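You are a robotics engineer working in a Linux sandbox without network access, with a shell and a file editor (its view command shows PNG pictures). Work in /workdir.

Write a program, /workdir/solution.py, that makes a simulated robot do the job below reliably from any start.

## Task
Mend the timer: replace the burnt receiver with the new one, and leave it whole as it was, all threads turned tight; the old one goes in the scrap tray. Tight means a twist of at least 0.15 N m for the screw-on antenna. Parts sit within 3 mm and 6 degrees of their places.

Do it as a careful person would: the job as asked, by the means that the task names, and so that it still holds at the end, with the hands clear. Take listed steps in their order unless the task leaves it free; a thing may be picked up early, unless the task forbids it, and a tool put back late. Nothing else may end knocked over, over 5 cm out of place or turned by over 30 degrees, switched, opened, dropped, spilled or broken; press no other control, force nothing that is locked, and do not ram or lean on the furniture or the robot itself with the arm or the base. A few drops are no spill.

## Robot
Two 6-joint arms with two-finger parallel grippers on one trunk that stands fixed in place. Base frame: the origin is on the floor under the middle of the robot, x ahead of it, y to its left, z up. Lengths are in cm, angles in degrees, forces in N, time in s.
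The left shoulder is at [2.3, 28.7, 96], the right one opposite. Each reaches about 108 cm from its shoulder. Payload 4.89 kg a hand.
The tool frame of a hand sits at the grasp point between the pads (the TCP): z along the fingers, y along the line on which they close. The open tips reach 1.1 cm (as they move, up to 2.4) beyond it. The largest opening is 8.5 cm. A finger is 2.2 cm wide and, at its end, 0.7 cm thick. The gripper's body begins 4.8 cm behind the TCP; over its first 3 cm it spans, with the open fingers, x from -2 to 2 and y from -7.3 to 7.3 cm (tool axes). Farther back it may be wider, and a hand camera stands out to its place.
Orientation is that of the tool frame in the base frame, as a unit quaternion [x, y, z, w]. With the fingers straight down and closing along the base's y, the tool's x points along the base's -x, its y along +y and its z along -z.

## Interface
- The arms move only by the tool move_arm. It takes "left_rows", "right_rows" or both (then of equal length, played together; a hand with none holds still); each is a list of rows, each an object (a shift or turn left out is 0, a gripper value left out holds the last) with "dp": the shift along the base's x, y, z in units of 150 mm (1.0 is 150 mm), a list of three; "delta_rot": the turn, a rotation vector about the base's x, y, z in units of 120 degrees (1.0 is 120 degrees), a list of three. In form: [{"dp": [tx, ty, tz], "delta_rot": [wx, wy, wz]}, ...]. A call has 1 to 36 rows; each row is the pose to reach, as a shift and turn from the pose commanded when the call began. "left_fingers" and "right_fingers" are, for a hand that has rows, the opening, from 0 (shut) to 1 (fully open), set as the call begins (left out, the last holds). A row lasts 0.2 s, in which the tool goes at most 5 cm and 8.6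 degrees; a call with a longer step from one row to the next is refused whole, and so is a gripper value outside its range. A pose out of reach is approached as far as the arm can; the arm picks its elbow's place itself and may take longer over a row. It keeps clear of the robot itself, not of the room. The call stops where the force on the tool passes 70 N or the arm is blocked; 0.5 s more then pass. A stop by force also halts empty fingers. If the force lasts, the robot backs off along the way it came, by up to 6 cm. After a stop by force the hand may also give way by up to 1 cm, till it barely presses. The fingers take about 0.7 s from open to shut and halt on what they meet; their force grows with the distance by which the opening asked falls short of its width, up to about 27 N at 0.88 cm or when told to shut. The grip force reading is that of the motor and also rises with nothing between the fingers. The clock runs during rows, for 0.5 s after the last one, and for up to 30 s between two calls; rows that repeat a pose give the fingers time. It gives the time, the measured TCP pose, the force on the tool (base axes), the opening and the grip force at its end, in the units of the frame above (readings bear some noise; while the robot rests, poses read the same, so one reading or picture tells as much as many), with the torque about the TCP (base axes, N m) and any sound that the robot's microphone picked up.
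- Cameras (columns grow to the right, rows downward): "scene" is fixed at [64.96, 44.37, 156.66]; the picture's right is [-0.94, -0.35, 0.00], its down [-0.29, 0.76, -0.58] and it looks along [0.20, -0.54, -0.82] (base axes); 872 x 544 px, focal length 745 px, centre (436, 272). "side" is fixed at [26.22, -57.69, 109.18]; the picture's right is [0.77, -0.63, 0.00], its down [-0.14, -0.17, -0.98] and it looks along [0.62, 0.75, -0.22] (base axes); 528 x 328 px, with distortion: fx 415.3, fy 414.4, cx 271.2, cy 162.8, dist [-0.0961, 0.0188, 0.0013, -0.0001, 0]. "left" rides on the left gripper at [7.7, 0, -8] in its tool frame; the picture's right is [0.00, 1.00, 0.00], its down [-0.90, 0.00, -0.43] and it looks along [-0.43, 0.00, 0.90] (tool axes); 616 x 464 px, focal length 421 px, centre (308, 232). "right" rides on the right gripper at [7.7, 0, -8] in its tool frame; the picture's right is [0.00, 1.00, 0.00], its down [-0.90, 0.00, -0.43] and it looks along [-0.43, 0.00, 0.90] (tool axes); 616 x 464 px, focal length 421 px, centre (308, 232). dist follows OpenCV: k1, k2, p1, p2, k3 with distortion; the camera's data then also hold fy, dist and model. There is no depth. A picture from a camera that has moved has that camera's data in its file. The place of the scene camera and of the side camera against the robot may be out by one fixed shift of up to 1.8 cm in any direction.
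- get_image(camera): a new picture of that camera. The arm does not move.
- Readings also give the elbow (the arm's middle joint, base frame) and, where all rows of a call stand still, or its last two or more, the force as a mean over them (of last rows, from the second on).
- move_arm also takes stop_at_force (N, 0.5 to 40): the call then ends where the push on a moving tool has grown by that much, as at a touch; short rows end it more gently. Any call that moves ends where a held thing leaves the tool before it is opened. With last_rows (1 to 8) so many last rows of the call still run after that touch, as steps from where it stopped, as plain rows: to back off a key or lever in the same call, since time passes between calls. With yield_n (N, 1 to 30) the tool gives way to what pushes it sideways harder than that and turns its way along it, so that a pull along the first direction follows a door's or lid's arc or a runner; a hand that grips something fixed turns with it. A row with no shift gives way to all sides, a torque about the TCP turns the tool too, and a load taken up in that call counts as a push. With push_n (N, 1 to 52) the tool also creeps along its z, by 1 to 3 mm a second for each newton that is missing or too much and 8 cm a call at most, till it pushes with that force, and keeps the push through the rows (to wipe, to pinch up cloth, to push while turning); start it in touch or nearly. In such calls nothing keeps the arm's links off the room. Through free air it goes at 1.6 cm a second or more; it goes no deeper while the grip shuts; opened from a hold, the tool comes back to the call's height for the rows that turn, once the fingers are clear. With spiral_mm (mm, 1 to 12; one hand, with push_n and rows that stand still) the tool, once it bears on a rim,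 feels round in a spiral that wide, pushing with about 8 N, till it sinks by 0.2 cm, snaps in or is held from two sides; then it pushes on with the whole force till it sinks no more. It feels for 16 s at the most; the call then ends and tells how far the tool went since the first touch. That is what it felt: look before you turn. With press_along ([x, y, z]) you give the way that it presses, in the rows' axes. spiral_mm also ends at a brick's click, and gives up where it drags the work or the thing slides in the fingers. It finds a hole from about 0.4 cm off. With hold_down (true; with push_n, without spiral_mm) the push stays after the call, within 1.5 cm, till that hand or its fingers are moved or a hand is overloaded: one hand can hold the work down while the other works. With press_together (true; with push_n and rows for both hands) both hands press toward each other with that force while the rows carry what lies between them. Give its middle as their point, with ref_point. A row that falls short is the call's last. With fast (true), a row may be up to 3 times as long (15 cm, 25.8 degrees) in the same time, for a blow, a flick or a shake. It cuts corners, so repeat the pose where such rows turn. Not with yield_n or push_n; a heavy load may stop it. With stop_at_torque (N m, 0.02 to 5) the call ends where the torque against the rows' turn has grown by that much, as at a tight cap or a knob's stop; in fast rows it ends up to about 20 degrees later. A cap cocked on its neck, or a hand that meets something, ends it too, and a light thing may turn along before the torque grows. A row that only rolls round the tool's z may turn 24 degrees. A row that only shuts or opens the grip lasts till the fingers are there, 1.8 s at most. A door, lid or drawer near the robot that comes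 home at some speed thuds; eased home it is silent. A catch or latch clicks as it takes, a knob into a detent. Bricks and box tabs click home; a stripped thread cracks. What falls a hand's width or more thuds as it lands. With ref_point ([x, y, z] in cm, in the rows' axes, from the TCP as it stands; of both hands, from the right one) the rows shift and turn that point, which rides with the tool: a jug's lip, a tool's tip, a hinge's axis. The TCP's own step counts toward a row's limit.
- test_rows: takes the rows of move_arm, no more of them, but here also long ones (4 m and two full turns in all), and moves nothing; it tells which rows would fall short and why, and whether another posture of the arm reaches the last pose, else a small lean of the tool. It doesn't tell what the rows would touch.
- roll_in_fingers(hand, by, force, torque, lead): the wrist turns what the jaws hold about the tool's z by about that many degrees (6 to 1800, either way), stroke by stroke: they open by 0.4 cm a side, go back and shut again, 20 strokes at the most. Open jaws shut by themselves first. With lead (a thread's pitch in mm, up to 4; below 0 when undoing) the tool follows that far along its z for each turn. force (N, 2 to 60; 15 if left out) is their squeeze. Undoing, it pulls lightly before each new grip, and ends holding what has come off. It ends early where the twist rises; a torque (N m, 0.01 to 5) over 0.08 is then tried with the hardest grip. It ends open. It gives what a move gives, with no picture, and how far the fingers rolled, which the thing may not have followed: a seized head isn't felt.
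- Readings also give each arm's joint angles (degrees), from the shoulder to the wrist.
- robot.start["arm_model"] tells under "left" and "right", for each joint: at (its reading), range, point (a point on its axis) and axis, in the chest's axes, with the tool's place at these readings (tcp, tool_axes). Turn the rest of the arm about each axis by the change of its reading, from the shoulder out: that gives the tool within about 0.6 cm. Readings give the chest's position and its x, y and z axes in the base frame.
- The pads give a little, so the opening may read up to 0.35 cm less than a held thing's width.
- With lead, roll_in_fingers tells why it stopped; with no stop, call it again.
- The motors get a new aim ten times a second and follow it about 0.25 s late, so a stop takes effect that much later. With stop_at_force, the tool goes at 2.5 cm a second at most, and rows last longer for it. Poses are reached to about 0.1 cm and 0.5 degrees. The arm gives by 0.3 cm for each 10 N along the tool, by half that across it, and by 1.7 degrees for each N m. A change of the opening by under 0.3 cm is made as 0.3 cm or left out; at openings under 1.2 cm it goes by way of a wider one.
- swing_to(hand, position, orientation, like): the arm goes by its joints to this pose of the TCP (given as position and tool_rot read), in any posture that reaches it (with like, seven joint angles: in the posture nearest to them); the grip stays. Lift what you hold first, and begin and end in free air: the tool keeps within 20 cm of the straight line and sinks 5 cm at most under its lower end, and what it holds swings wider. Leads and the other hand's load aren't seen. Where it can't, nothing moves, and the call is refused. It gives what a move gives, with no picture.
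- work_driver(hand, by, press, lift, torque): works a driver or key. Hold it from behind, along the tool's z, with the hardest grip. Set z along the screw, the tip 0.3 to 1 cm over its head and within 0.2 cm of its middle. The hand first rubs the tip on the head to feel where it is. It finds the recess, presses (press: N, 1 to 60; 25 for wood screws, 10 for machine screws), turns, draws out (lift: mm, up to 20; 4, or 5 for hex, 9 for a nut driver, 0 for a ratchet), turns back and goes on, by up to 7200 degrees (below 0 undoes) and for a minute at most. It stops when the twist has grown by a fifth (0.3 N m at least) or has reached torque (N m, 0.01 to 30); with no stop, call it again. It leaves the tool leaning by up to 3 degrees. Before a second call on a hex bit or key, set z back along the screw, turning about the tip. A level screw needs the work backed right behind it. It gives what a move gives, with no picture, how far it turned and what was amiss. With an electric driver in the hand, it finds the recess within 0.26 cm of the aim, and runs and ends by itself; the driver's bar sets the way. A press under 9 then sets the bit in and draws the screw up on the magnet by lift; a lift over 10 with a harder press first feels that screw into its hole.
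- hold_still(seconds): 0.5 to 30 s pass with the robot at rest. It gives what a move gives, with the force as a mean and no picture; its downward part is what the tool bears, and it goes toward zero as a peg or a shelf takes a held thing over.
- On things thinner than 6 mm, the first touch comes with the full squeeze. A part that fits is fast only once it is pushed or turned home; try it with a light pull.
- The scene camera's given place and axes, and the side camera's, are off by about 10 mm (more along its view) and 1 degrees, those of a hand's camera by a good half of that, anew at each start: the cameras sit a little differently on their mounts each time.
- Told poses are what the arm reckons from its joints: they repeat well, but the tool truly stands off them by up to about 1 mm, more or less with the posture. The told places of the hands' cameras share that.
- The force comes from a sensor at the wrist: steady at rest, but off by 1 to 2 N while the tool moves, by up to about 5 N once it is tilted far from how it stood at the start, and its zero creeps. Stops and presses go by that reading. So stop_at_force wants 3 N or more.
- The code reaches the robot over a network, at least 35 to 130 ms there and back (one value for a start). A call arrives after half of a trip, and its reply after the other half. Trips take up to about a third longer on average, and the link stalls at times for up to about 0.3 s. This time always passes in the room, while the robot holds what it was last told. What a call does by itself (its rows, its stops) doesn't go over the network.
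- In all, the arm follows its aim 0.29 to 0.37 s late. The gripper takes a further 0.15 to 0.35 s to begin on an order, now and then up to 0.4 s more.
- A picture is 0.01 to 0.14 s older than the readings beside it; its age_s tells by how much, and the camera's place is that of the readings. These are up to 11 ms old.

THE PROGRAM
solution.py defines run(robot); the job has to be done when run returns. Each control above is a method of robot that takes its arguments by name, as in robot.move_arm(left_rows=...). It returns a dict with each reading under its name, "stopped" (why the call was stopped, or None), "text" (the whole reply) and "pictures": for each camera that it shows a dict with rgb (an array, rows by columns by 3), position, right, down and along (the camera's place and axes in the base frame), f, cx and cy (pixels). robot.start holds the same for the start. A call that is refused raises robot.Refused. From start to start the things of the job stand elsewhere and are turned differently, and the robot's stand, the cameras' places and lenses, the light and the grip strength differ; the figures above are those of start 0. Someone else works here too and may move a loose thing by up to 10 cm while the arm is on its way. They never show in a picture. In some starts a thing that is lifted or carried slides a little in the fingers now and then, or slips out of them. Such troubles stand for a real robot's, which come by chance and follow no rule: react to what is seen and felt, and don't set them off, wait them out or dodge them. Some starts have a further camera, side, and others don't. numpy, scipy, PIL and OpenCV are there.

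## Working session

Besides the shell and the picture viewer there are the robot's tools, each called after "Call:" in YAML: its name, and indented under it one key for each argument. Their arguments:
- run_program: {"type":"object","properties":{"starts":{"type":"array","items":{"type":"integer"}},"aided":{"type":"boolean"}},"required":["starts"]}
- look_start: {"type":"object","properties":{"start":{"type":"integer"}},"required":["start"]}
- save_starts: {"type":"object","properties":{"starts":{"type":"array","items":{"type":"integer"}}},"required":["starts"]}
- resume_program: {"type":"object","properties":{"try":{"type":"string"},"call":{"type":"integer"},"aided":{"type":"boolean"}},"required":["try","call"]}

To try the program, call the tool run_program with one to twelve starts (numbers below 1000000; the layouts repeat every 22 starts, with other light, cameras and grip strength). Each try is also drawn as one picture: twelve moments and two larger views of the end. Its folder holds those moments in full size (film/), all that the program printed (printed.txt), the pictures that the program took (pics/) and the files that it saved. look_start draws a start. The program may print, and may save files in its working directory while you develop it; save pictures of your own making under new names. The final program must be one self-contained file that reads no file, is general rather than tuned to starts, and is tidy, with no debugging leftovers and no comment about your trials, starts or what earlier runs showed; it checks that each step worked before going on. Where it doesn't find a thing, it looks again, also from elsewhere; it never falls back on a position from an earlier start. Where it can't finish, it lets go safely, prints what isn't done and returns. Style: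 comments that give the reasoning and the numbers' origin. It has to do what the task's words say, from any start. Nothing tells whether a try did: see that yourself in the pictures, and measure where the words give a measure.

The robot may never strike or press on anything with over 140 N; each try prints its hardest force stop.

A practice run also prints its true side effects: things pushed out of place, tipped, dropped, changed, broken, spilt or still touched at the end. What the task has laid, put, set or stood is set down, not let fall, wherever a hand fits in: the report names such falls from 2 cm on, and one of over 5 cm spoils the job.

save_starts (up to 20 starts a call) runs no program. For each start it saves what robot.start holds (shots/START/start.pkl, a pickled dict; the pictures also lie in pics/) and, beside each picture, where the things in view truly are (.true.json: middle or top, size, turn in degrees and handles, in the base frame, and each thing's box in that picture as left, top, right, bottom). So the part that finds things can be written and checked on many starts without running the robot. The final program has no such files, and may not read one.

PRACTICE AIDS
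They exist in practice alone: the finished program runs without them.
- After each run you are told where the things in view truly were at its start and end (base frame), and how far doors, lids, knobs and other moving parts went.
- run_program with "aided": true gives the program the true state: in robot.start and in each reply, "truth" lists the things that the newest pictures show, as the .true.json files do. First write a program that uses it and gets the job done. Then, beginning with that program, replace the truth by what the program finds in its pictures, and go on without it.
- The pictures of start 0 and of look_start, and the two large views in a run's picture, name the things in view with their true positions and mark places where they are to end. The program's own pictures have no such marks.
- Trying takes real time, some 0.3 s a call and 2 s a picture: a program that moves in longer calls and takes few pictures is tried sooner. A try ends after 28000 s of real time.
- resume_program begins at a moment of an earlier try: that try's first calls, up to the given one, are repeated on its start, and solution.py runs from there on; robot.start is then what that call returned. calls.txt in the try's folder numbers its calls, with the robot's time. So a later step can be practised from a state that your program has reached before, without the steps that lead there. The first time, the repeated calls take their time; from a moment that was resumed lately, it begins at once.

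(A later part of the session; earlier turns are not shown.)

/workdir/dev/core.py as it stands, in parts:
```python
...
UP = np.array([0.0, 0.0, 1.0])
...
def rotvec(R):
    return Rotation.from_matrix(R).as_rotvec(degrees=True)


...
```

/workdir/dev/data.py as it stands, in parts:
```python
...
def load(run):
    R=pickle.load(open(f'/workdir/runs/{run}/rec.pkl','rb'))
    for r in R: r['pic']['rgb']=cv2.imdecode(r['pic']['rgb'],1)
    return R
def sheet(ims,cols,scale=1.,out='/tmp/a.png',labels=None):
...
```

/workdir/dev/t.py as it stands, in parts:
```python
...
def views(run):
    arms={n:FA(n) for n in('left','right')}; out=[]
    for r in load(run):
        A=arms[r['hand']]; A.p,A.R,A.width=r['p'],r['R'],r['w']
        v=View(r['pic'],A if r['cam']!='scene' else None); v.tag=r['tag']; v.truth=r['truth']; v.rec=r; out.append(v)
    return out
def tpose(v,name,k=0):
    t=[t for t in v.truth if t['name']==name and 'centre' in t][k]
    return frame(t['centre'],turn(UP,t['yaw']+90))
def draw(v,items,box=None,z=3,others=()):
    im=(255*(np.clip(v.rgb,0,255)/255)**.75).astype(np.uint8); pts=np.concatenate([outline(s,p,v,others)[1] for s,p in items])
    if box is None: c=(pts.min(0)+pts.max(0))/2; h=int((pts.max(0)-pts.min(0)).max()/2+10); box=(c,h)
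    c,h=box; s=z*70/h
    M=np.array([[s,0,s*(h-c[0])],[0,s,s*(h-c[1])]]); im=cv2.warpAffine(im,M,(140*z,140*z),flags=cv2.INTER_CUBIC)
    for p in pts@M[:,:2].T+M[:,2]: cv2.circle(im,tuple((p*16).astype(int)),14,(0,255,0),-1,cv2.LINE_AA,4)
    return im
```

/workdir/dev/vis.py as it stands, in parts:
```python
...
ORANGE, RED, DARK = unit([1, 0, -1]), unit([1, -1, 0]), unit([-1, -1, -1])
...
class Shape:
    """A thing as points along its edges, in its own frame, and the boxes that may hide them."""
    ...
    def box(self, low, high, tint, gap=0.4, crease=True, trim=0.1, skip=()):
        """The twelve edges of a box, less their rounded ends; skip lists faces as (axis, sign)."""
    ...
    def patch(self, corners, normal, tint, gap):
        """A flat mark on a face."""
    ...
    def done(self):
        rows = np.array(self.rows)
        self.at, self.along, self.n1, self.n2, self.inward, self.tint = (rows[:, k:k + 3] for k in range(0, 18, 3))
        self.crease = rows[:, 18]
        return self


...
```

```bash
cd /workdir; cat dev/aided.py; cat dev/data.py; cat dev/t.py
```

```text
import pickle
REC=[]; np.set_printoptions(suppress=True)
def LOG(A,rows,options,reply):
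    e=rotvec(A.R@A.aim_R.T)
    o={k:round(v,2) for k,v in options.items() if not isinstance(v,list)}
    print(f"  {A.name[0]} t{reply['time']} n{len(rows)} {o} p{A.p.round(2)} F{A.force.round(1)} M{A.read('moment')} w{A.width} g{A.read('grasp_force')}", (reply['stopped'] or '')[:70], reply.get('heard',''))
def run(robot):
    try: job(robot)
    finally: pickle.dump(REC,open('rec.pkl','wb'))
def job(robot):
    rd=dict(robot.start); arms=[Arm(robot,n,rd) for n in('left','right')]; Lf,Rt=arms
    known={}
    def note(r):
        for t in r.get('truth',[]):
            if 'centre' not in t: continue
            n=t['name']
            if n=='receiver' and 'T' in known:
                d=turn(UP,-known['psi'])@(np.array(t['centre'])-known['T'])
                if abs(d[0])<.2 and abs(d[2]-4.1)<.1 and min(abs(d[1]-s) for s in(-5.8,-2.6,2.6,5.8))<.2 and abs(d[1]-known.get('slot',99))>1: continue
            known[n]=t
    def pic(A,tag,cam=None):
        r=robot.get_image(camera=cam or A.name); note(r); p=dict(r['pictures'][cam or A.name]); p['rgb']=cv2.imencode('.png',p['rgb'])[1]
        REC.append(dict(tag=tag,hand=A.name,cam=cam or A.name,pic=p,p=A.p,R=A.R,w=A.width,truth=r['truth'],time=rd['time']))
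        print('pic',len(REC)-1,tag,'aim err',(A.p-A.aim_p).round(2),rotvec(A.R@A.aim_R.T).round(2))
    def where(n):
        t=known[n]; print('   ',n,t['centre'],t['yaw'],t['tilt']); return np.array(t['centre']),t['yaw']+90
    def inhand(A,n):
        t=known[n]; print('INHAND',n,(A.R.T@(t['centre']-A.p)).round(2),t['yaw'],t['tilt'],A.width)
        if A.width<.3 or np.linalg.norm(t['centre']-A.p)>4.5:
            print('DROPPED',t); A.go((A.aim_p-F*6+UP*8,None),opening=8.5,rest=8); pic(A,'dropped'); pic(A,'dropped','scene'); print(known[n]); raise Failed(n)
    note(robot.start); flat=lambda R:unit(R[:,2]*[1,1,0])
    T,psi=where('timer cover'); T[2]=74; known['T']=T; known['psi']=psi
    F=turn(UP,psi)[:,0]; L=turn(UP,psi)[:,1]
    homes={A.name:(np.array([52,s*34,106.]),tool(0)) for A,s in zip(arms,(1,-1))}
    cur=[None]
    def use(A):
        B=Rt if A is Lf else Lf
        if np.linalg.norm(B.aim_p-homes[B.name][0])>1:
            B.go((np.r_[B.aim_p[:2]-F[:2]*4,max(B.aim_p[2],92)],None),homes[B.name],step=4)
        return A
    def look(A,target,yaw,tilt,dist,tag,w=None):
        R=tool(yaw,tilt); along=R@np.array([-.43,0,.903]); cam=target-along*dist; p=cam-R@np.array([7.7,0,-8])
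        if A.slack(p,R)<.5: print('skip',tag); return
        A.go((p,R),rest=1,step=4,opening=w); pic(A,tag)
    def best(cands):
        c=sorted(cands,key=lambda c:c[0]); return c[0][1:]
    def pen(A,poses): 
        s=min(A.slack(p,R) for p,R in poses); return 0 if s>3 else (3-s)*8 if s>.5 else 200-s*50
    for A,s in zip(arms,(1,-1)):
        if np.linalg.norm((T-A.base)[:2])>100: continue
        use(A)
        look(A,T-F*4+L*s*13,psi,0,42,'survey',8.5)
        top=T+UP*6.6
        look(A,top,psi-s*65,12,22,'calib'); look(A,top,psi,32,21,'calib'); look(A,top,psi+s*45,5,24,'calib'); look(A,top,psi,3,23,'calib')
    if 'card holder' not in known: known['card holder']=dict(known['receiver'])
    obst=[(np.array(known[n]['centre']),r) for n,r in(('scrap tray',6.3),('card holder',4))]+[(T+L*k,3.5) for k in(-8,-4,0,4,8)]
    def spot(A,half,clear,obst):
        c=[]
        for f in np.arange(-15,3):
            for l in np.arange(-24,25):
                q=T+F*f+L*l
                d=min(np.linalg.norm((q+L*k-o)[:2])-r for o,r in obst for k in(-half,0,half))
                c.append((max(0,clear-d)*10+np.hypot(f,l)*.3+pen(A,[(q+UP*13,tool(psi))]),q))
        return best(c)[0]
    # antenna off
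    A=use(min(arms,key=lambda A:-A.slack(T+UP*9,tool(psi))))
    def spin(A,deg,step,dz=0,extra=0,**kw):
        n=int(np.ceil(abs(deg)/step)); p,R=A.aim_p,A.aim_R
        rows=[{'dp':[0,0,dz*k/n/15],'delta_rot':[0,0,deg*k/n/120]} for k in range(1,n+1)]
        if extra: rows+=[{'dp':[0,0,(dz+extra)/15],'delta_rot':[0,0,deg/120]}]*3
        r=A._call(rows,**kw)
        A.aim_p,A.aim_R=(A.p,A.R) if r['stopped'] else (p+UP*(dz+extra),turn(UP,deg)@R)
        return not r['stopped']
    G=T+UP*9.1
    def hover(A,p,yaw):
        for t in range(0,30,2):
            R=tool(heading(p-A.base),t)@turn(UP,heading(p-A.base)-yaw)
            if A.slack(p,R)>.6: break
        return p,R
    A.go(hover(A,G+UP*5,psi),opening=4.6,rest=1); pic(A,'ant_above')
    A.go((G,tool(psi)),step=1,rest=1); pic(A,'ant_at')
    spin(A,-150-A.twist(G,A.aim_R),22)
    for k in range(12):
        A.fingers(0); spin(A,300,22,.08,.3)
        if A.aim_p[2]-A.p[2]<.12: break
        A.fingers(4.2); spin(A,-300,22,-.38)
    print('strokes',k+1); pic(A,'ant_off'); inhand(A,'screw-on antenna')
    y=heading(-A.aim_R[:,0]); assert A.go(hover(A,G+UP*2.5,y),step=.7,stop_at_force=8); spin2=hover(A,G+UP*3,psi); A.go(spin2,rest=1); pic(A,'ant_lift'); inhand(A,'screw-on antenna')
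    pc=spot(A,5.5,6.5,obst); obst+=[(pc+L*k,3) for k in(-5.5,0,5.5)]; pa=spot(A,0,7,obst)
    A.go((pa+UP*12,tool(psi)),(pa+UP*4,None),rest=1); pic(A,'ant_carry'); inhand(A,'screw-on antenna')
    A.go((pa+UP*1.5,None),step=.4,stop_at_force=3); A.fingers(5); A.shift(UP*10,rest=1); pic(A,'ant_parked'); where('screw-on antenna')
    # cover off
    def covergrip(a,b,ya):
        c=[]
        for A in arms:
            for s in(90,-90):
                for t in(0,-10,-20,-30):
                    R=tool(ya+s,t); R2=tool(psi+s,t)
                    c.append((abs(t)*.5+pen(A,[(a+UP*13,R),(b+UP*13,R2),(b+UP*5,R2)])+abs(A.twist(a,R))*.02,A,s,t))
        return best(c)
    A,s,t=covergrip(pc,T,psi); use(A); print('cover',A.name,s,t); R=tool(psi+s,t)
    A.go((T+UP*13,R),opening=8.5,rest=1); pic(A,'cov_above'); A.go((T+UP*5.5,R),step=1.5,rest=1); pic(A,'cov_at'); A.fingers(0); pic(A,'cov_grip'); inhand(A,'timer cover')
    A.go((T+UP*12.8,R),step=1.2,rest=1); pic(A,'cov_lift'); inhand(A,'timer cover')
    A.go((pc+UP*12.8,R),(pc+UP*5.5,R),step=2,rest=1); pic(A,'cov_carry'); inhand(A,'timer cover')
    A.go((pc+UP*3,R),step=.4,stop_at_force=3); A.fingers(8.5); A.shift(UP*9,rest=1); pic(A,'cov_parked'); where('timer cover')
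    look(A,T+UP*4,psi,15,19,'open'); b,_=where('burnt receiver'); known['slot']=(b-T)@L; S=T+L*known['slot']
    def cardgrip(a,ya,b,free):
        c=[]
        for A in arms:
            for t in(22,28,35):
                yb=heading(b-A.base) if free else psi
                c.append((abs(t-15)*.5+pen(A,[(a+UP*13,tool(ya,t)),(b+UP*13,tool(yb,t+(10 if free else 0)))]),A,t))
        return best(c)
    tr,_=where('scrap tray'); tr[2]=74
    A,t=cardgrip(S,psi,tr,True); use(A); print('burnt',A.name,t); R=tool(psi,t); off=lambda R:UP*5.1-R[:,2]*1.65-flat(R)*.15
    A.go((S+off(R)+UP*7,R),opening=1.45,rest=1); pic(A,'slot_far');A.go((S+off(R)-R[:,2]*3.6,R),rest=1); pic(A,'slot_near')
    A.go((S+off(R),R),step=.8,stop_at_force=5,rest=1); pic(A,'burnt_at'); A.fingers(0); pic(A,'burnt_grip'); inhand(A,'burnt receiver')
    A.shift(UP*1.5,step=.25); A.shift(UP*5,step=1.5,rest=1); pic(A,'burnt_lift'); inhand(A,'burnt receiver')
    for tt in range(t,50,5):
        R=tool(heading(tr-A.base),tt)
        if A.slack(tr+UP*13,R)>1: break
    A.go((tr+UP*13,R),rest=1); pic(A,'tray_above'); inhand(A,'burnt receiver'); tr2,_=where('scrap tray'); tr2[2]=74
    if np.linalg.norm(tr2-tr)>.5: print('MOVED tray'); tr=tr2; A.go((tr+UP*13,R))
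    A.go((tr+UP*6.5,R)); A.go((tr+UP*3,R),step=.4,stop_at_force=3); A.fingers(3); A.shift(UP*8,rest=1); pic(A,'tray_done'); where('burnt receiver')
    h,yh=where('receiver'); h[2]=74; yh=psi+wrap(yh-psi,180)
    A,t=cardgrip(h,yh,S,False); use(A); print('new',A.name,t)
    for k in range(3):
        R=tool(yh,t); off=lambda R:UP*3.7-R[:,2]*1.65-flat(R)*.15
        A.go((np.r_[A.aim_p[:2],max(A.aim_p[2],87)],None),(h+UP*13,R),opening=1.45,rest=1); pic(A,'holder_far')
        h2,y2=where('receiver'); h2[2]=74
        if np.linalg.norm(h2-h)>.15: print('MOVED card'); h,yh=h2,psi+wrap(y2-psi,180); continue
        A.go((h+off(R)-R[:,2]*3.6,R),rest=1); pic(A,'holder_near')
        h2,y2=where('receiver'); h2[2]=74
        if np.linalg.norm(h2-h)>.15: print('MOVED card late'); h,yh=h2,psi+wrap(y2-psi,180); continue
        break
    A.go((h+off(R),R),step=.8,stop_at_force=5,rest=1); pic(A,'new_at'); A.fingers(0); pic(A,'new_grip'); inhand(A,'receiver')
    A.shift(UP*2,step=.6,rest=1); pic(A,'new_lift'); inhand(A,'receiver')
    R=tool(psi,t); A.go((np.r_[A.aim_p[:2],86.8],None),(S+off(R)+UP*7.6,R),step=2.5,rest=1); pic(A,'new_carry'); inhand(A,'receiver')
    A.go((S+off(R)+UP*2.7,R),step=1.5,rest=1); pic(A,'new_over'); inhand(A,'receiver')
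    d=S-known['receiver']['centre']; d[2]=0
    if np.linalg.norm(d)>.15: print('correct',d); A.shift(d)
    A.shift(-UP*2.4,step=.3,stop_at_force=16); pic(A,'new_in'); where('receiver'); A.fingers(1.45); A.shift(-R[:,2]*7,step=1.5,rest=1); pic(A,'new_done'); where('receiver')
    pc,yc=where('timer cover'); pc[2]=74; yc=psi+wrap(yc-psi,180)
    A,s,t=covergrip(pc,T,yc); use(A)
    for k in range(3):
        R=tool(yc+s,t); A.go((np.r_[A.aim_p[:2],max(A.aim_p[2],87)],None),(pc+UP*12,R),opening=8.5,rest=1); pic(A,'cov2_above')
        p2,y2=where('timer cover'); p2[2]=74
        if np.linalg.norm(p2-pc)<.15: break
        print('MOVED cover'); pc,yc=p2,psi+wrap(y2-psi,180)
    A.go((pc+UP*4.1,R),step=1.5,rest=1); A.fingers(0); pic(A,'cov2_grip'); inhand(A,'timer cover')
    A.go((pc+UP*12.8,R),(T+UP*12.8,tool(psi+s,t)),step=2,rest=1); pic(A,'cov2_carry'); inhand(A,'timer cover')
    d=T-known['timer cover']['centre']; d[2]=0; A.shift(d-UP*5.5,step=1,stop_at_force=6,rest=1); pic(A,'cov2_low'); inhand(A,'timer cover')
    A.shift(-UP*3,step=.4,stop_at_force=8); pic(A,'cov2_down'); where('timer cover'); A.fingers(8.5); A.shift(UP*7.5,rest=1); pic(A,'cov2_done'); where('timer cover')
    A=use(min(arms,key=lambda A:-A.slack(T+UP*9,tool(psi))))
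    for k in range(3):
        pa,_=where('screw-on antenna'); pa[2]=74
        A.go((np.r_[A.aim_p[:2],max(A.aim_p[2],87)],None),(pa+UP*12,tool(psi)),(pa+UP*7.5,None),opening=4.6,rest=1); pic(A,'ant2_above')
        p2,_=where('screw-on antenna'); p2[2]=74
        if np.linalg.norm(p2-pa)<.15: break
        print('MOVED antenna')
    A.go((pa+UP*2.5,None),step=1.5,rest=1); pic(A,'ant2_at'); A.fingers(0); pic(A,'ant2_grip'); inhand(A,'screw-on antenna')
    A.go((pa+UP*12,None),hover(A,G+UP*3,psi),step=2.5,rest=1); pic(A,'ant2_carry'); inhand(A,'screw-on antenna')
    A.go(hover(A,G+UP*1.5,psi),rest=1); pic(A,'ant2_over')
    A.go((G-UP*.2,tool(psi)),step=.3,stop_at_force=4); pic(A,'ant2_touch'); where('screw-on antenna')
    tot=0
    for k in range(12):
        y0=A.twist(A.p,A.R); ok=spin(A,-150-y0,15,-.08*(150+y0)/300,stop_at_torque=.12); tot+=y0-A.twist(A.p,A.R)
        if not ok: break
        A.fingers(4.2); spin(A,300,22,G[2]-A.aim_p[2]); A.aim_p=A.aim_p; A.fingers(0)
    print('turned',tot)
    if A.twist(A.p,A.R)<-110: A.fingers(4.2); spin(A,100,22); A.fingers(0)
    for k in range(12):
        spin(A,-4,4)
        if A.read('moment')[2]>.27: break
    A.fingers(4.6); A.go(hover(A,G+UP*5,heading(-A.aim_R[:,0])),step=1); look(A,T+UP*6.6,psi,32,21,'end',8.5); where('screw-on antenna'); where('timer cover'); print('DONE')
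import pickle, cv2, numpy as np
def load(run):
    R=pickle.load(open(f'/workdir/runs/{run}/rec.pkl','rb'))
    for r in R: r['pic']['rgb']=cv2.imdecode(r['pic']['rgb'],1)
    return R
def sheet(ims,cols,scale=1.,out='/tmp/a.png',labels=None):
    ims=[cv2.resize(np.ascontiguousarray(i),None,fx=scale,fy=scale,interpolation=cv2.INTER_CUBIC if scale>1 else cv2.INTER_AREA) for i in ims]
    ims=[np.dstack([i]*3) if i.ndim==2 else i for i in ims]
    h=max(i.shape[0] for i in ims); w=max(i.shape[1] for i in ims)
    W=np.zeros((h*((len(ims)+cols-1)//cols),w*cols,3),np.uint8)
    for k,i in enumerate(ims):
        i=i.copy()
        if labels: cv2.putText(i,str(labels[k]),(3,14),0,.5,(255,255,0),1)
        W[(k//cols)*h:(k//cols)*h+i.shape[0],(k%cols)*w:(k%cols)*w+i.shape[1]]=i
    cv2.imwrite(out,W[...,::-1])
if __name__=='__main__':
    import sys
    R=load(sys.argv[1]); ks=[int(k) for k in sys.argv[4:]]
    sheet([R[k]['pic']['rgb'] for k in ks],int(sys.argv[2]),float(sys.argv[3]),labels=[f"{k} {R[k]['tag']}" for k in ks])
import sys; sys.path.insert(0,'/workdir/dev')
from data import *
np.set_printoptions(precision=3,suppress=True,linewidth=160)
import os
def srcs(*n):
    for f in n: exec(open('/workdir/dev/'+f).read(),globals())
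srcs('core.py','vis.py')
class FA:
    def __init__(s,n): s.name=n; s.mount=np.eye(4)
def views(run):
    arms={n:FA(n) for n in('left','right')}; out=[]
    for r in load(run):
        A=arms[r['hand']]; A.p,A.R,A.width=r['p'],r['R'],r['w']
        v=View(r['pic'],A if r['cam']!='scene' else None); v.tag=r['tag']; v.truth=r['truth']; v.rec=r; out.append(v)
    return out
def tpose(v,name,k=0):
    t=[t for t in v.truth if t['name']==name and 'centre' in t][k]
    return frame(t['centre'],turn(UP,t['yaw']+90))
def draw(v,items,box=None,z=3,others=()):
    im=(255*(np.clip(v.rgb,0,255)/255)**.75).astype(np.uint8); pts=np.concatenate([outline(s,p,v,others)[1] for s,p in items])
    if box is None: c=(pts.min(0)+pts.max(0))/2; h=int((pts.max(0)-pts.min(0)).max()/2+10); box=(c,h)
    c,h=box; s=z*70/h
    M=np.array([[s,0,s*(h-c[0])],[0,s,s*(h-c[1])]]); im=cv2.warpAffine(im,M,(140*z,140*z),flags=cv2.INTER_CUBIC)
    for p in pts@M[:,:2].T+M[:,2]: cv2.circle(im,tuple((p*16).astype(int)),14,(0,255,0),-1,cv2.LINE_AA,4)
    return im
```

```bash
cd /workdir; cat dev/vis.py; cat /tmp/x.py
```

```text
# ---------------------------------------------------------------- shapes
# Colour steps (inside minus outside) that mark an edge; ANY takes a step of any colour.
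ORANGE, RED, DARK = unit([1, 0, -1]), unit([1, -1, 0]), unit([-1, -1, -1])
ANY = np.zeros(3)


class Shape:
    """A thing as points along its edges, in its own frame, and the boxes that may hide them."""

    def __init__(self):
        self.rows, self.solids = [], []

    def edge(self, a, b, n1, n2, inward, tint, crease, gap):
        a, b = np.array(a, float), np.array(b, float)
        n = max(1, int(round(np.linalg.norm(b - a) / gap)))
        for s in (np.arange(n) + 0.5) / n:
            self.rows.append(np.r_[a + (b - a) * s, unit(b - a), n1, n2, inward, tint, crease])

    def box(self, low, high, tint, gap=0.4, crease=True, trim=0.1, skip=()):
        """The twelve edges of a box, less their rounded ends; skip lists faces as (axis, sign)."""
        ends, eye = {-1: np.array(low, float), 1: np.array(high, float)}, np.eye(3)
        self.solids.append((ends[-1], ends[1]))
        for k in range(3):
            i, j = (k + 1) % 3, (k + 2) % 3
            for si in (-1, 1):
                for sj in (-1, 1):
                    if (i, si) in skip or (j, sj) in skip or high[k] - low[k] < 3 * trim:
                        continue
                    at = eye[i] * ends[si][i] + eye[j] * ends[sj][j]
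                    self.edge(at + eye[k] * (low[k] + trim), at + eye[k] * (high[k] - trim), eye[i] * si,
                              eye[j] * sj, -eye[i] * si - eye[j] * sj, tint, crease, gap)
        return self

    def patch(self, corners, normal, tint, gap):
        """A flat mark on a face."""
        corners = np.array(corners, float)
        for a, b in zip(corners, np.roll(corners, -1, 0)):
            inward = np.cross(normal, b - a)
            inward *= np.sign(inward @ (corners.mean(0) - a))
            self.edge(a, b, normal, -np.array(normal), unit(inward), tint, -1, gap)
        return self

    def lathe(self, profile, tint, sides=36):
        """A round body from (radius, height) pairs, bottom to top; only its outline counts."""
        out = lambda k: np.array([np.cos(2 * np.pi * k / sides), np.sin(2 * np.pi * k / sides), 0.0])
        slopes = [(0, -1)] + [unit([z1 - z0, r0 - r1]) for (r0, z0), (r1, z1) in zip(profile, profile[1:])] + [(0, 1)]
        face = lambda i, k: out(k + 0.5) * slopes[i][0] + UP * slopes[i][1]
        for k in range(sides):
            for i, (r, z) in enumerate(profile):
                self.edge(out(k) * r + UP * z, out(k + 1) * r + UP * z, face(i, k), face(i + 1, k),
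                          -face(i, k) - face(i + 1, k), tint, False, 9)
                if i:
                    self.edge(out(k) * profile[i - 1][0] + UP * profile[i - 1][1], out(k) * r + UP * z,
                              face(i, k - 1), face(i, k), -out(k), tint, False, 0.25)
        return self

    def done(self):
        rows = np.array(self.rows)
        self.at, self.along, self.n1, self.n2, self.inward, self.tint = (rows[:, k:k + 3] for k in range(0, 18, 3))
        self.crease = rows[:, 18]
        return self


def behind(eye, points, boxes, margin=0.04):
    """Which points are hidden from the eye by one of the boxes."""
    ray = points - eye
    ray = np.where(np.abs(ray) < 1e-9, 1e-9, ray)
    hidden = np.zeros(len(points), bool)
    for low, high in boxes:
        a, b = (low + margin - eye) / ray, (high - margin - eye) / ray
        near, far = np.minimum(a, b).max(1), np.maximum(a, b).min(1)
        hidden |= (near < far) & (near < 1) & (far > 0)
    return hidden


def frame(p, R=np.eye(3)):
    M = np.eye(4)
    M[:3, :3], M[:3, 3] = R, p
    return M


def step_of(x):
    """Shift (cm) and rotation vector (degrees) as a frame."""
    return frame(x[:3], Rotation.from_rotvec(x[3:], degrees=True).as_matrix())


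def apply(M, points):
    return np.asarray(points) @ M[:3, :3].T + M[:3, 3]


# ---------------------------------------------------------------- pictures
class View:
    """A picture with the place of its camera; for a hand camera also the hand's pose and opening."""

    def __init__(self, picture, arm=None):
        self.rgb = picture["rgb"].astype(np.float32)
        self.smooth = cv2.GaussianBlur(self.rgb, (0, 0), 0.7)
        self.size = self.rgb.shape[1::-1]
        axes = np.c_[picture["right"], picture["down"], picture["along"]]
        self.told = frame(picture["position"], Rotation.from_matrix(axes).as_matrix())
        self.f, self.centre = picture["f"], np.array([picture["cx"], picture["cy"]]) - 0.5
        self.arm = arm
        if arm:
            self.hand, self.width = frame(arm.p, arm.R), arm.width

    @property
    def camera(self):
        return self.told @ self.arm.mount if self.arm else self.told

    def pixels(self, points):
        """Where points in the camera's frame lie in the picture."""
        return points[..., :2] / np.maximum(points[..., 2:], 0.5) * self.f + self.centre

    def project(self, points):
        return self.pixels(apply(np.linalg.inv(self.camera), points))

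    def hit(self, pixel, height):
        """The points at this height that the pixels show."""
        pixel = np.asarray(pixel, float)
        camera = self.camera
        ray = np.concatenate([(pixel - self.centre) / self.f, np.ones_like(pixel[..., :1])], -1) @ camera[:3, :3].T
        return camera[:3, 3] + ray * (height - camera[2, 3]) / np.minimum(ray[..., 2:], -0.02)

    def clear(self, points, pad=0.12):
        """Which points (base frame) are in the picture and not behind the fingers."""
        uv = self.project(points)
        ok = np.all((uv > 3) & (uv < np.array(self.size) - 4), 1)
        if self.arm:
            inverse = np.linalg.inv(self.hand)
            ok &= ~behind(apply(inverse, self.camera[:3, 3]), apply(inverse, points), finger_boxes(self.width), -pad)
        return ok


def tip_depth(opening):
    """How far the fingertips reach beyond the TCP: 2.4 cm when nearly shut, 1.1 cm when wide open."""
    return 2.4 - 1.3 * (max(opening - 1.2, 0) / 7.3) ** 2


def finger_boxes(opening):
    """Pad, finger and knuckle of both fingers, in the tool frame."""
    y, z = opening / 2, tip_depth(opening)
    right = [((-1.1, y, z - 3.75), (1.1, y + 0.7, z)), ((-0.75, y, z - 6), (0.75, y + 1.4, z - 0.9)),
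             ((-1.9, y, z - 7), (1.9, y + 3.2, z - 4.2))]
    right = [(np.array(a), np.array(b)) for a, b in right]
    return right + [(np.array([a[0], -b[1], a[2]]), np.array([b[0], -a[1], b[2]])) for a, b in right]


def outline(shape, pose, view, others=()):
    """The edge points that the view should show, with their pixels, outward normals and tints."""
    eye = apply(np.linalg.inv(pose), view.camera[:3, 3])
    to_eye = eye - shape.at
    to_eye /= np.linalg.norm(to_eye, axis=1, keepdims=True)
    f1, f2 = (to_eye * shape.n1).sum(1), (to_eye * shape.n2).sum(1)
    rim = np.where(shape.crease < 0, f1 > 0.2, (f1 > 0) != (f2 > 0))
    keep = np.flatnonzero(rim | ((shape.crease > 0) & (np.minimum(f1, f2) > 0.15)))
    points = apply(pose, shape.at[keep])
    ok = ~behind(eye, shape.at[keep], shape.solids) & view.clear(points)
    for other, other_pose in others:
        inverse = np.linalg.inv(other_pose)
        ok &= ~behind(apply(inverse, view.camera[:3, 3]), apply(inverse, points), other.solids, -0.1)
    keep, points = keep[ok], points[ok]
    uv = view.project(points)
    along = view.project(points + 0.02 * shape.along[keep] @ pose[:3, :3].T) - uv
    inward = view.project(points + 0.02 * shape.inward[keep] @ pose[:3, :3].T) - uv
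    normal = along[:, ::-1] * [1, -1] / (np.linalg.norm(along, axis=1, keepdims=True) + 1e-9)
    normal *= np.where((normal * inward).sum(1) > 0, -1, 1)[:, None]
    return keep, uv, normal, shape.tint[keep] * rim[keep, None]


def sample(image, uv):
    uv = np.asarray(uv, np.float32)
    flat = uv.reshape(-1, 2)
    rows = -(-len(flat) // 1000)                      # remap takes no side longer than 32767
    grid = np.resize(flat, (max(rows, 1), 1000, 2))
    out = cv2.remap(image, grid, None, cv2.INTER_LINEAR, borderMode=cv2.BORDER_REPLICATE)
    return out.reshape(-1, *image.shape[2:])[:len(flat)].reshape(uv.shape[:-1] + image.shape[2:])


def nearest_edges(view, uv, normal, tint, reach):
    """Along each normal: how far off the best colour step lies (px), and how strong it is."""
    offsets = np.arange(-reach - 1, reach + 1.01, 0.5)
    line = uv[:, None] + normal[:, None] * offsets[:, None]
    side = (normal[:, ::-1] * [1, -1])[:, None]
    colours = sum(sample(view.smooth, line + side * k) for k in (-1, 0, 1)) / 3
    step = colours[:, :-2] - colours[:, 2:]
    strength = np.where(tint.any(1)[:, None], (step * tint[:, None]).sum(2), np.linalg.norm(step, axis=2))
    offsets = offsets[1:-1]
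    peak = (strength[:, 1:-1] >= strength[:, :-2]) & (strength[:, 1:-1] > strength[:, 2:])
    # The root keeps a strong edge nearby from outbidding a fair one in the right place.
    score = np.sqrt(np.maximum(strength[:, 1:-1], 0)) * peak * np.exp(-0.7 * (offsets[1:-1] / reach) ** 2)
    k, n = score.argmax(1) + 1, np.arange(len(uv))
    a, b, c = strength[n, k - 1], strength[n, k], strength[n, k + 1]
    shift = np.clip(0.25 * (a - c) / np.minimum(a - 2 * b + c, -1e-6), -0.3, 0.3)
    return offsets[k] + shift, np.where(score.max(1) > 0, b, 0)


def snap(shape, views, pose_of, spread, reaches, others=(), calibrate=None):
    """Fit a shape's edges to the pictures.

    pose_of(x, view) gives the thing's pose for the unknowns x, which start at 0 and are held there
    loosely by `spread`. calibrate(x) may set a camera mount from them. Returns x and the share of
    the expected edge points that were found within 1.2 px.
    """
    spread = np.array(spread, float)
    x, share = np.zeros(len(spread)), 0.0

    def pixels(x, found):
        if calibrate:
            calibrate(x)
        return np.concatenate([(v.project(apply(pose_of(x, v), shape.at[keep])) * normal).sum(1)
                               for v, keep, normal in found])

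    for reach in reaches:
        found, goal, weight = [], [], []
        for view in views:
            keep, uv, normal, tint = outline(shape, pose_of(x, view), view, others)
            if len(keep):
                offset, strength = nearest_edges(view, uv, normal, tint, reach)
                found.append((view, keep, normal))
                goal.append((uv * normal).sum(1) + offset)
                weight.append(np.clip((strength - 2) / 8, 0, 1))   # steps under 2 grey levels are grain
        if sum(map(len, goal)) < 12:
            return x, 0.0
        goal, weight = np.concatenate(goal), np.concatenate(weight)
        now = pixels(x, found)
        J = np.array([(pixels(x + d, found) - now) / 0.01 for d in np.eye(len(x)) * 0.01]).T
        dx = np.zeros(len(x))
        for scale in (reach, reach / 2, reach / 3, reach / 4, reach / 4):
            # Neighbouring edge points err together, so each counts as good to about 2 px only.
            w = weight / (1 + ((goal - now - J @ dx) / scale) ** 2) ** 2 / 4
            dx = np.linalg.solve(J.T * w @ J + np.diag(spread ** -2), J.T * w @ (goal - now) - x / spread ** 2)
        x = x + dx
        share = np.mean(np.minimum(weight * 2, 1) * (np.abs(goal - pixels(x, found)) < 1.2))
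    return x, share


def fit(shape, views, pose, spread, reaches=(8, 5, 3, 2, 2), others=()):
    """Refine a pose; spread holds six figures (cm, degrees; in the thing's axes), 0 for what is fixed."""
    free = np.flatnonzero(spread)
    moved = lambda x, view=None: pose @ step_of(np.eye(6)[:, free] @ x)
    x, share = snap(shape, views, moved, np.array(spread)[free], reaches, others)
    return moved(x), share
import sys; sys.path.insert(0,'/workdir/dev')
from t import *
def cover(l0=3.2,pitch=.6,hl=1.6,hw=.09,W=2.8,L=7.9):
    s=Shape().box((-W,-L,-2.6),(W,L,2.6),ORANGE,gap=.6,trim=.3,crease=False,skip=[(2,-1)])
    for sg in(-1,1):
        for k in range(7):
            y=sg*(l0+k*pitch); s.patch([(-hl,y-hw,2.6),(hl,y-hw,2.6),(hl,y+hw,2.6),(-hl,y+hw,2.6)],UP,-ORANGE,.8)
    return s.done()
V=views('010_start3')
# rectified look at the top face
v=[v for v in V if v.tag=='cov_parked'][0]; P=tpose(v,'timer cover')
g=np.stack(np.meshgrid(np.arange(-9,9,.02),np.arange(-4,4,.02)),-1)
X=np.dstack([g[...,1],g[...,0],np.full(g.shape[:2],2.6)])
im=sample(v.rgb,v.project(apply(P,X.reshape(-1,3))).reshape(g.shape))
o=im[...,0]-im[...,2]
for name,pr,ax in(('y',o[190:210].mean(0),np.arange(-9,9,.02)),):
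    b=pr>np.percentile(pr,60)*.55; print(name,ax[np.flatnonzero(b[1:]!=b[:-1])])
k=np.argmin(o[200,150:200])+150; pr=o[:,k]; b=pr>pr.max()*.5; print(np.arange(-4,4,.02)[np.flatnonzero(b[1:]!=b[:-1])])
```

```bash
cd /workdir; python3 - <<'E'
import sys; sys.path.insert(0,'dev')
from data import *
R=load('010_start3')
print([(k,r['tag'],r['hand'][0]) for k,r in enumerate(R)])
E
python3 dev/data.py 010_start3 4 0.65 0 1 2 3 5 6 10 11 15 18 21 23
```

```text
[(0, 'survey', 'l'), (1, 'calib', 'l'), (2, 'calib', 'l'), (3, 'calib', 'l'), (4, 'calib', 'l'), (5, 'survey', 'r'), (6, 'calib', 'r'), (7, 'calib', 'r'), (8, 'calib', 'r'), (9, 'ant_above', 'l'), (10, 'ant_at', 'l'), (11, 'ant_off', 'l'), (12, 'ant_lift', 'l'), (13, 'ant_carry', 'l'), (14, 'ant_parked', 'l'), (15, 'cov_above', 'l'), (16, 'cov_at', 'l'), (17, 'cov_grip', 'l'), (18, 'cov_lift', 'l'), (19, 'cov_carry', 'l'), (20, 'cov_parked', 'l'), (21, 'open', 'l'), (22, 'slot_far', 'l'), (23, 'slot_near', 'l'), (24, 'burnt_at', 'l'), (25, 'burnt_grip', 'l'), (26, 'burnt_lift', 'l'), (27, 'tray_above', 'l'), (28, 'tray_done', 'l'), (29, 'holder_far', 'l'), (30, 'holder_near', 'l'), (31, 'new_at', 'l'), (32, 'new_grip', 'l'), (33, 'new_lift', 'l'), (34, 'new_carry', 'l'), (35, 'new_over', 'l'), (36, 'new_in', 'l'), (37, 'new_done', 'l'), (38, 'cov2_above', 'l'), (39, 'cov2_grip', 'l'), (40, 'cov2_carry', 'l'), (41, 'cov2_low', 'l'), (42, 'cov2_down', 'l'), (43, 'cov2_done', 'l'), (44, 'ant2_above', 'l'), (45, 'ant2_at', 'l'), (46, 'ant2_grip', 'l'), (47, 'ant2_carry', 'l'), (48, 'ant2_over', 'l'), (49, 'ant2_touch', 'l'), (50, 'end', 'l')]
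```

View /tmp/a.png

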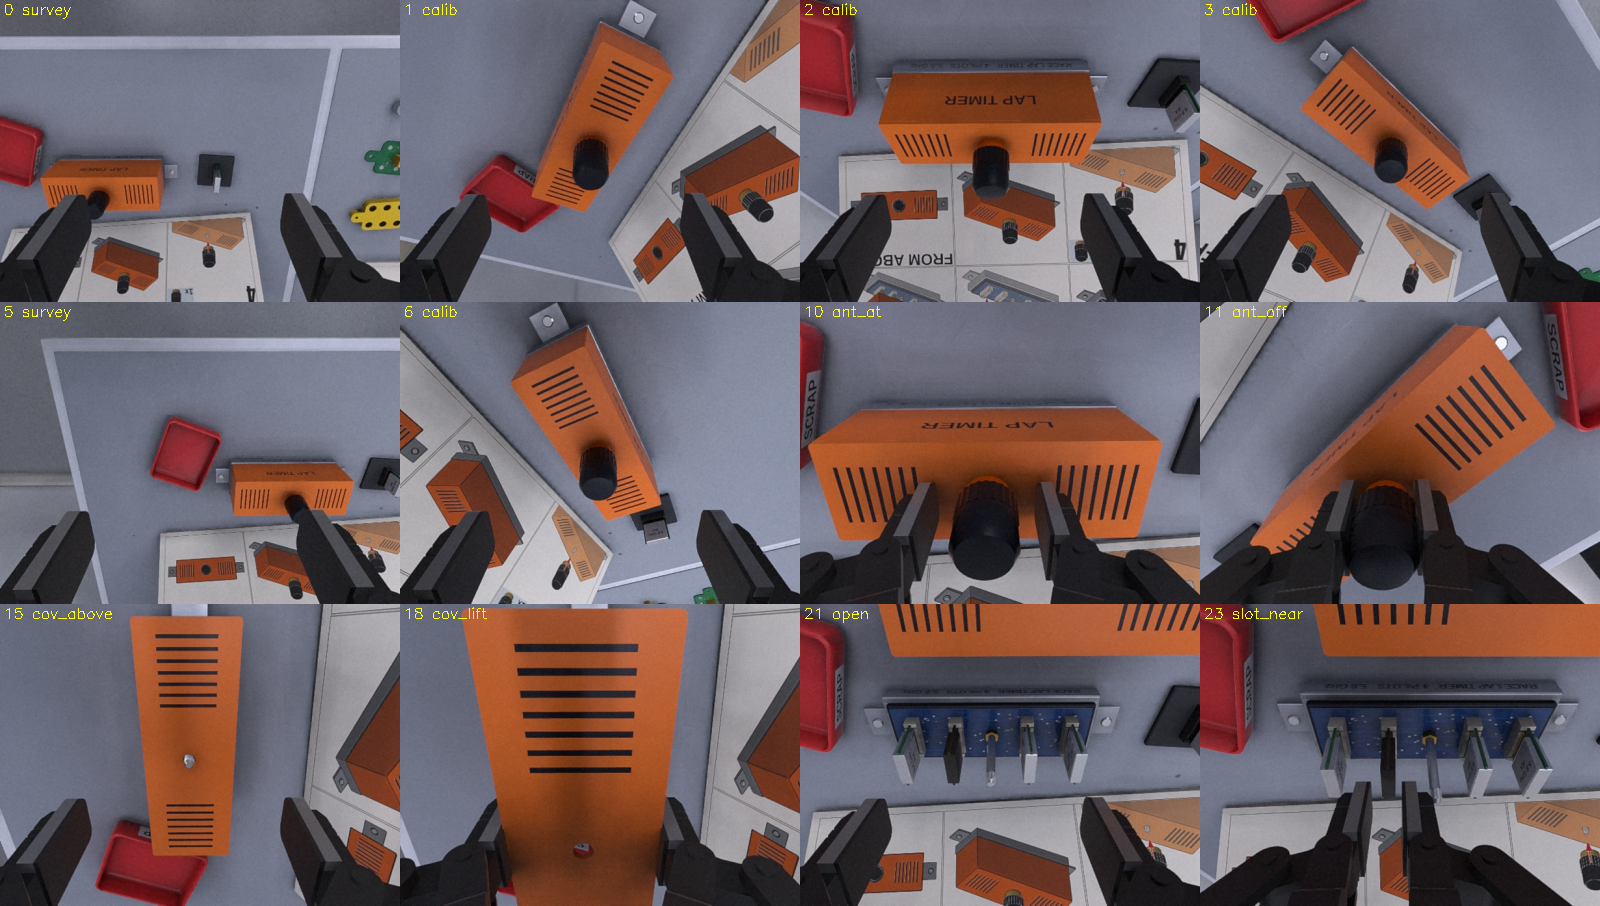

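View /workdir/start0/pics/000_scene.png

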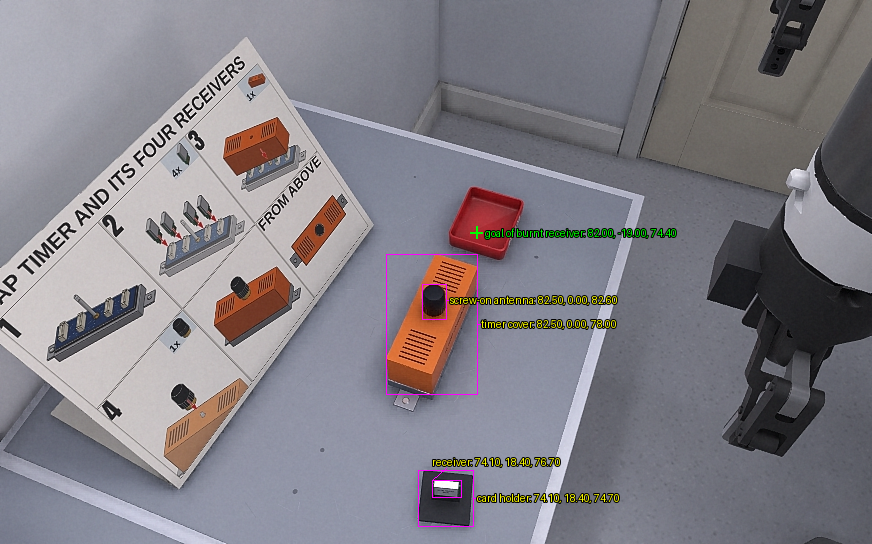

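```bash
cd /workdir; cat > /tmp/x.py <<'E'
import sys; sys.path.insert(0,'/workdir/dev')
from t import *
def cover(l0=3.4,pitch=.6,hl=1.6,hw=.085,W=2.8,L=7.9,box=True):
    s=Shape()
    if box: s.box((-W,-L,-2.6),(W,L,2.6),ORANGE,gap=.6,trim=.3,crease=False,skip=[(2,-1)])
    for sg in(-1,1):
        for k in range(7):
            y=sg*(l0+k*pitch); s.patch([(-hl,y-hw,2.6),(hl,y-hw,2.6),(hl,y+hw,2.6),(-hl,y+hw,2.6)],UP,-ORANGE,.8)
    return s.done()
V=views('010_start3')
for v in V[:9]:
    M=np.linalg.inv(v.hand)@v.told
    print(v.tag,v.arm.name,M[:3,3],rotvec(M[:3,:3]),v.f,v.centre, v.rec['pic'].get('age_s'))
print(V[0].rec['pic'].keys())
sheet([draw(v,[(cover(),tpose(v,'timer cover'))],z=4) for v in V[1:9] if v.tag=='calib'],3)
E
python3 /tmp/x.py
```

```text
survey left [ 7.67  -0.075 -8.01 ] [-20.111 -20.005  88.308] 421.3 [307.5 231.5] 0.026
calib left [ 7.601 -0.02  -8.017] [-20.131 -19.982  88.372] 421.3 [307.5 231.5] 0.024
calib left [ 7.639 -0.098 -7.98 ] [-20.004 -20.038  88.321] 421.3 [307.5 231.5] 0.026
calib left [ 7.706 -0.111 -8.009] [-20.086 -19.976  88.309] 421.3 [307.5 231.5] 0.037
calib left [ 7.648 -0.103 -8.027] [-19.979 -19.999  88.399] 421.3 [307.5 231.5] 0.025
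survey right [ 7.71  -0.064 -8.02 ] [-20.013 -20.004  88.293] 421.3 [307.5 231.5] 0.029
calib right [ 7.737  0.034 -8.02 ] [-19.944 -20.03   88.271] 421.3 [307.5 231.5] 0.017
calib right [ 7.725 -0.039 -8.033] [-20.047 -19.97   88.429] 421.3 [307.5 231.5] 0.015
calib right [ 7.73  -0.041 -7.999] [-20.091 -20.034  88.311] 421.3 [307.5 231.5] 0.013
dict_keys(['position', 'right', 'down', 'along', 'f', 'cx', 'cy', 'age_s', 'rgb'])
```

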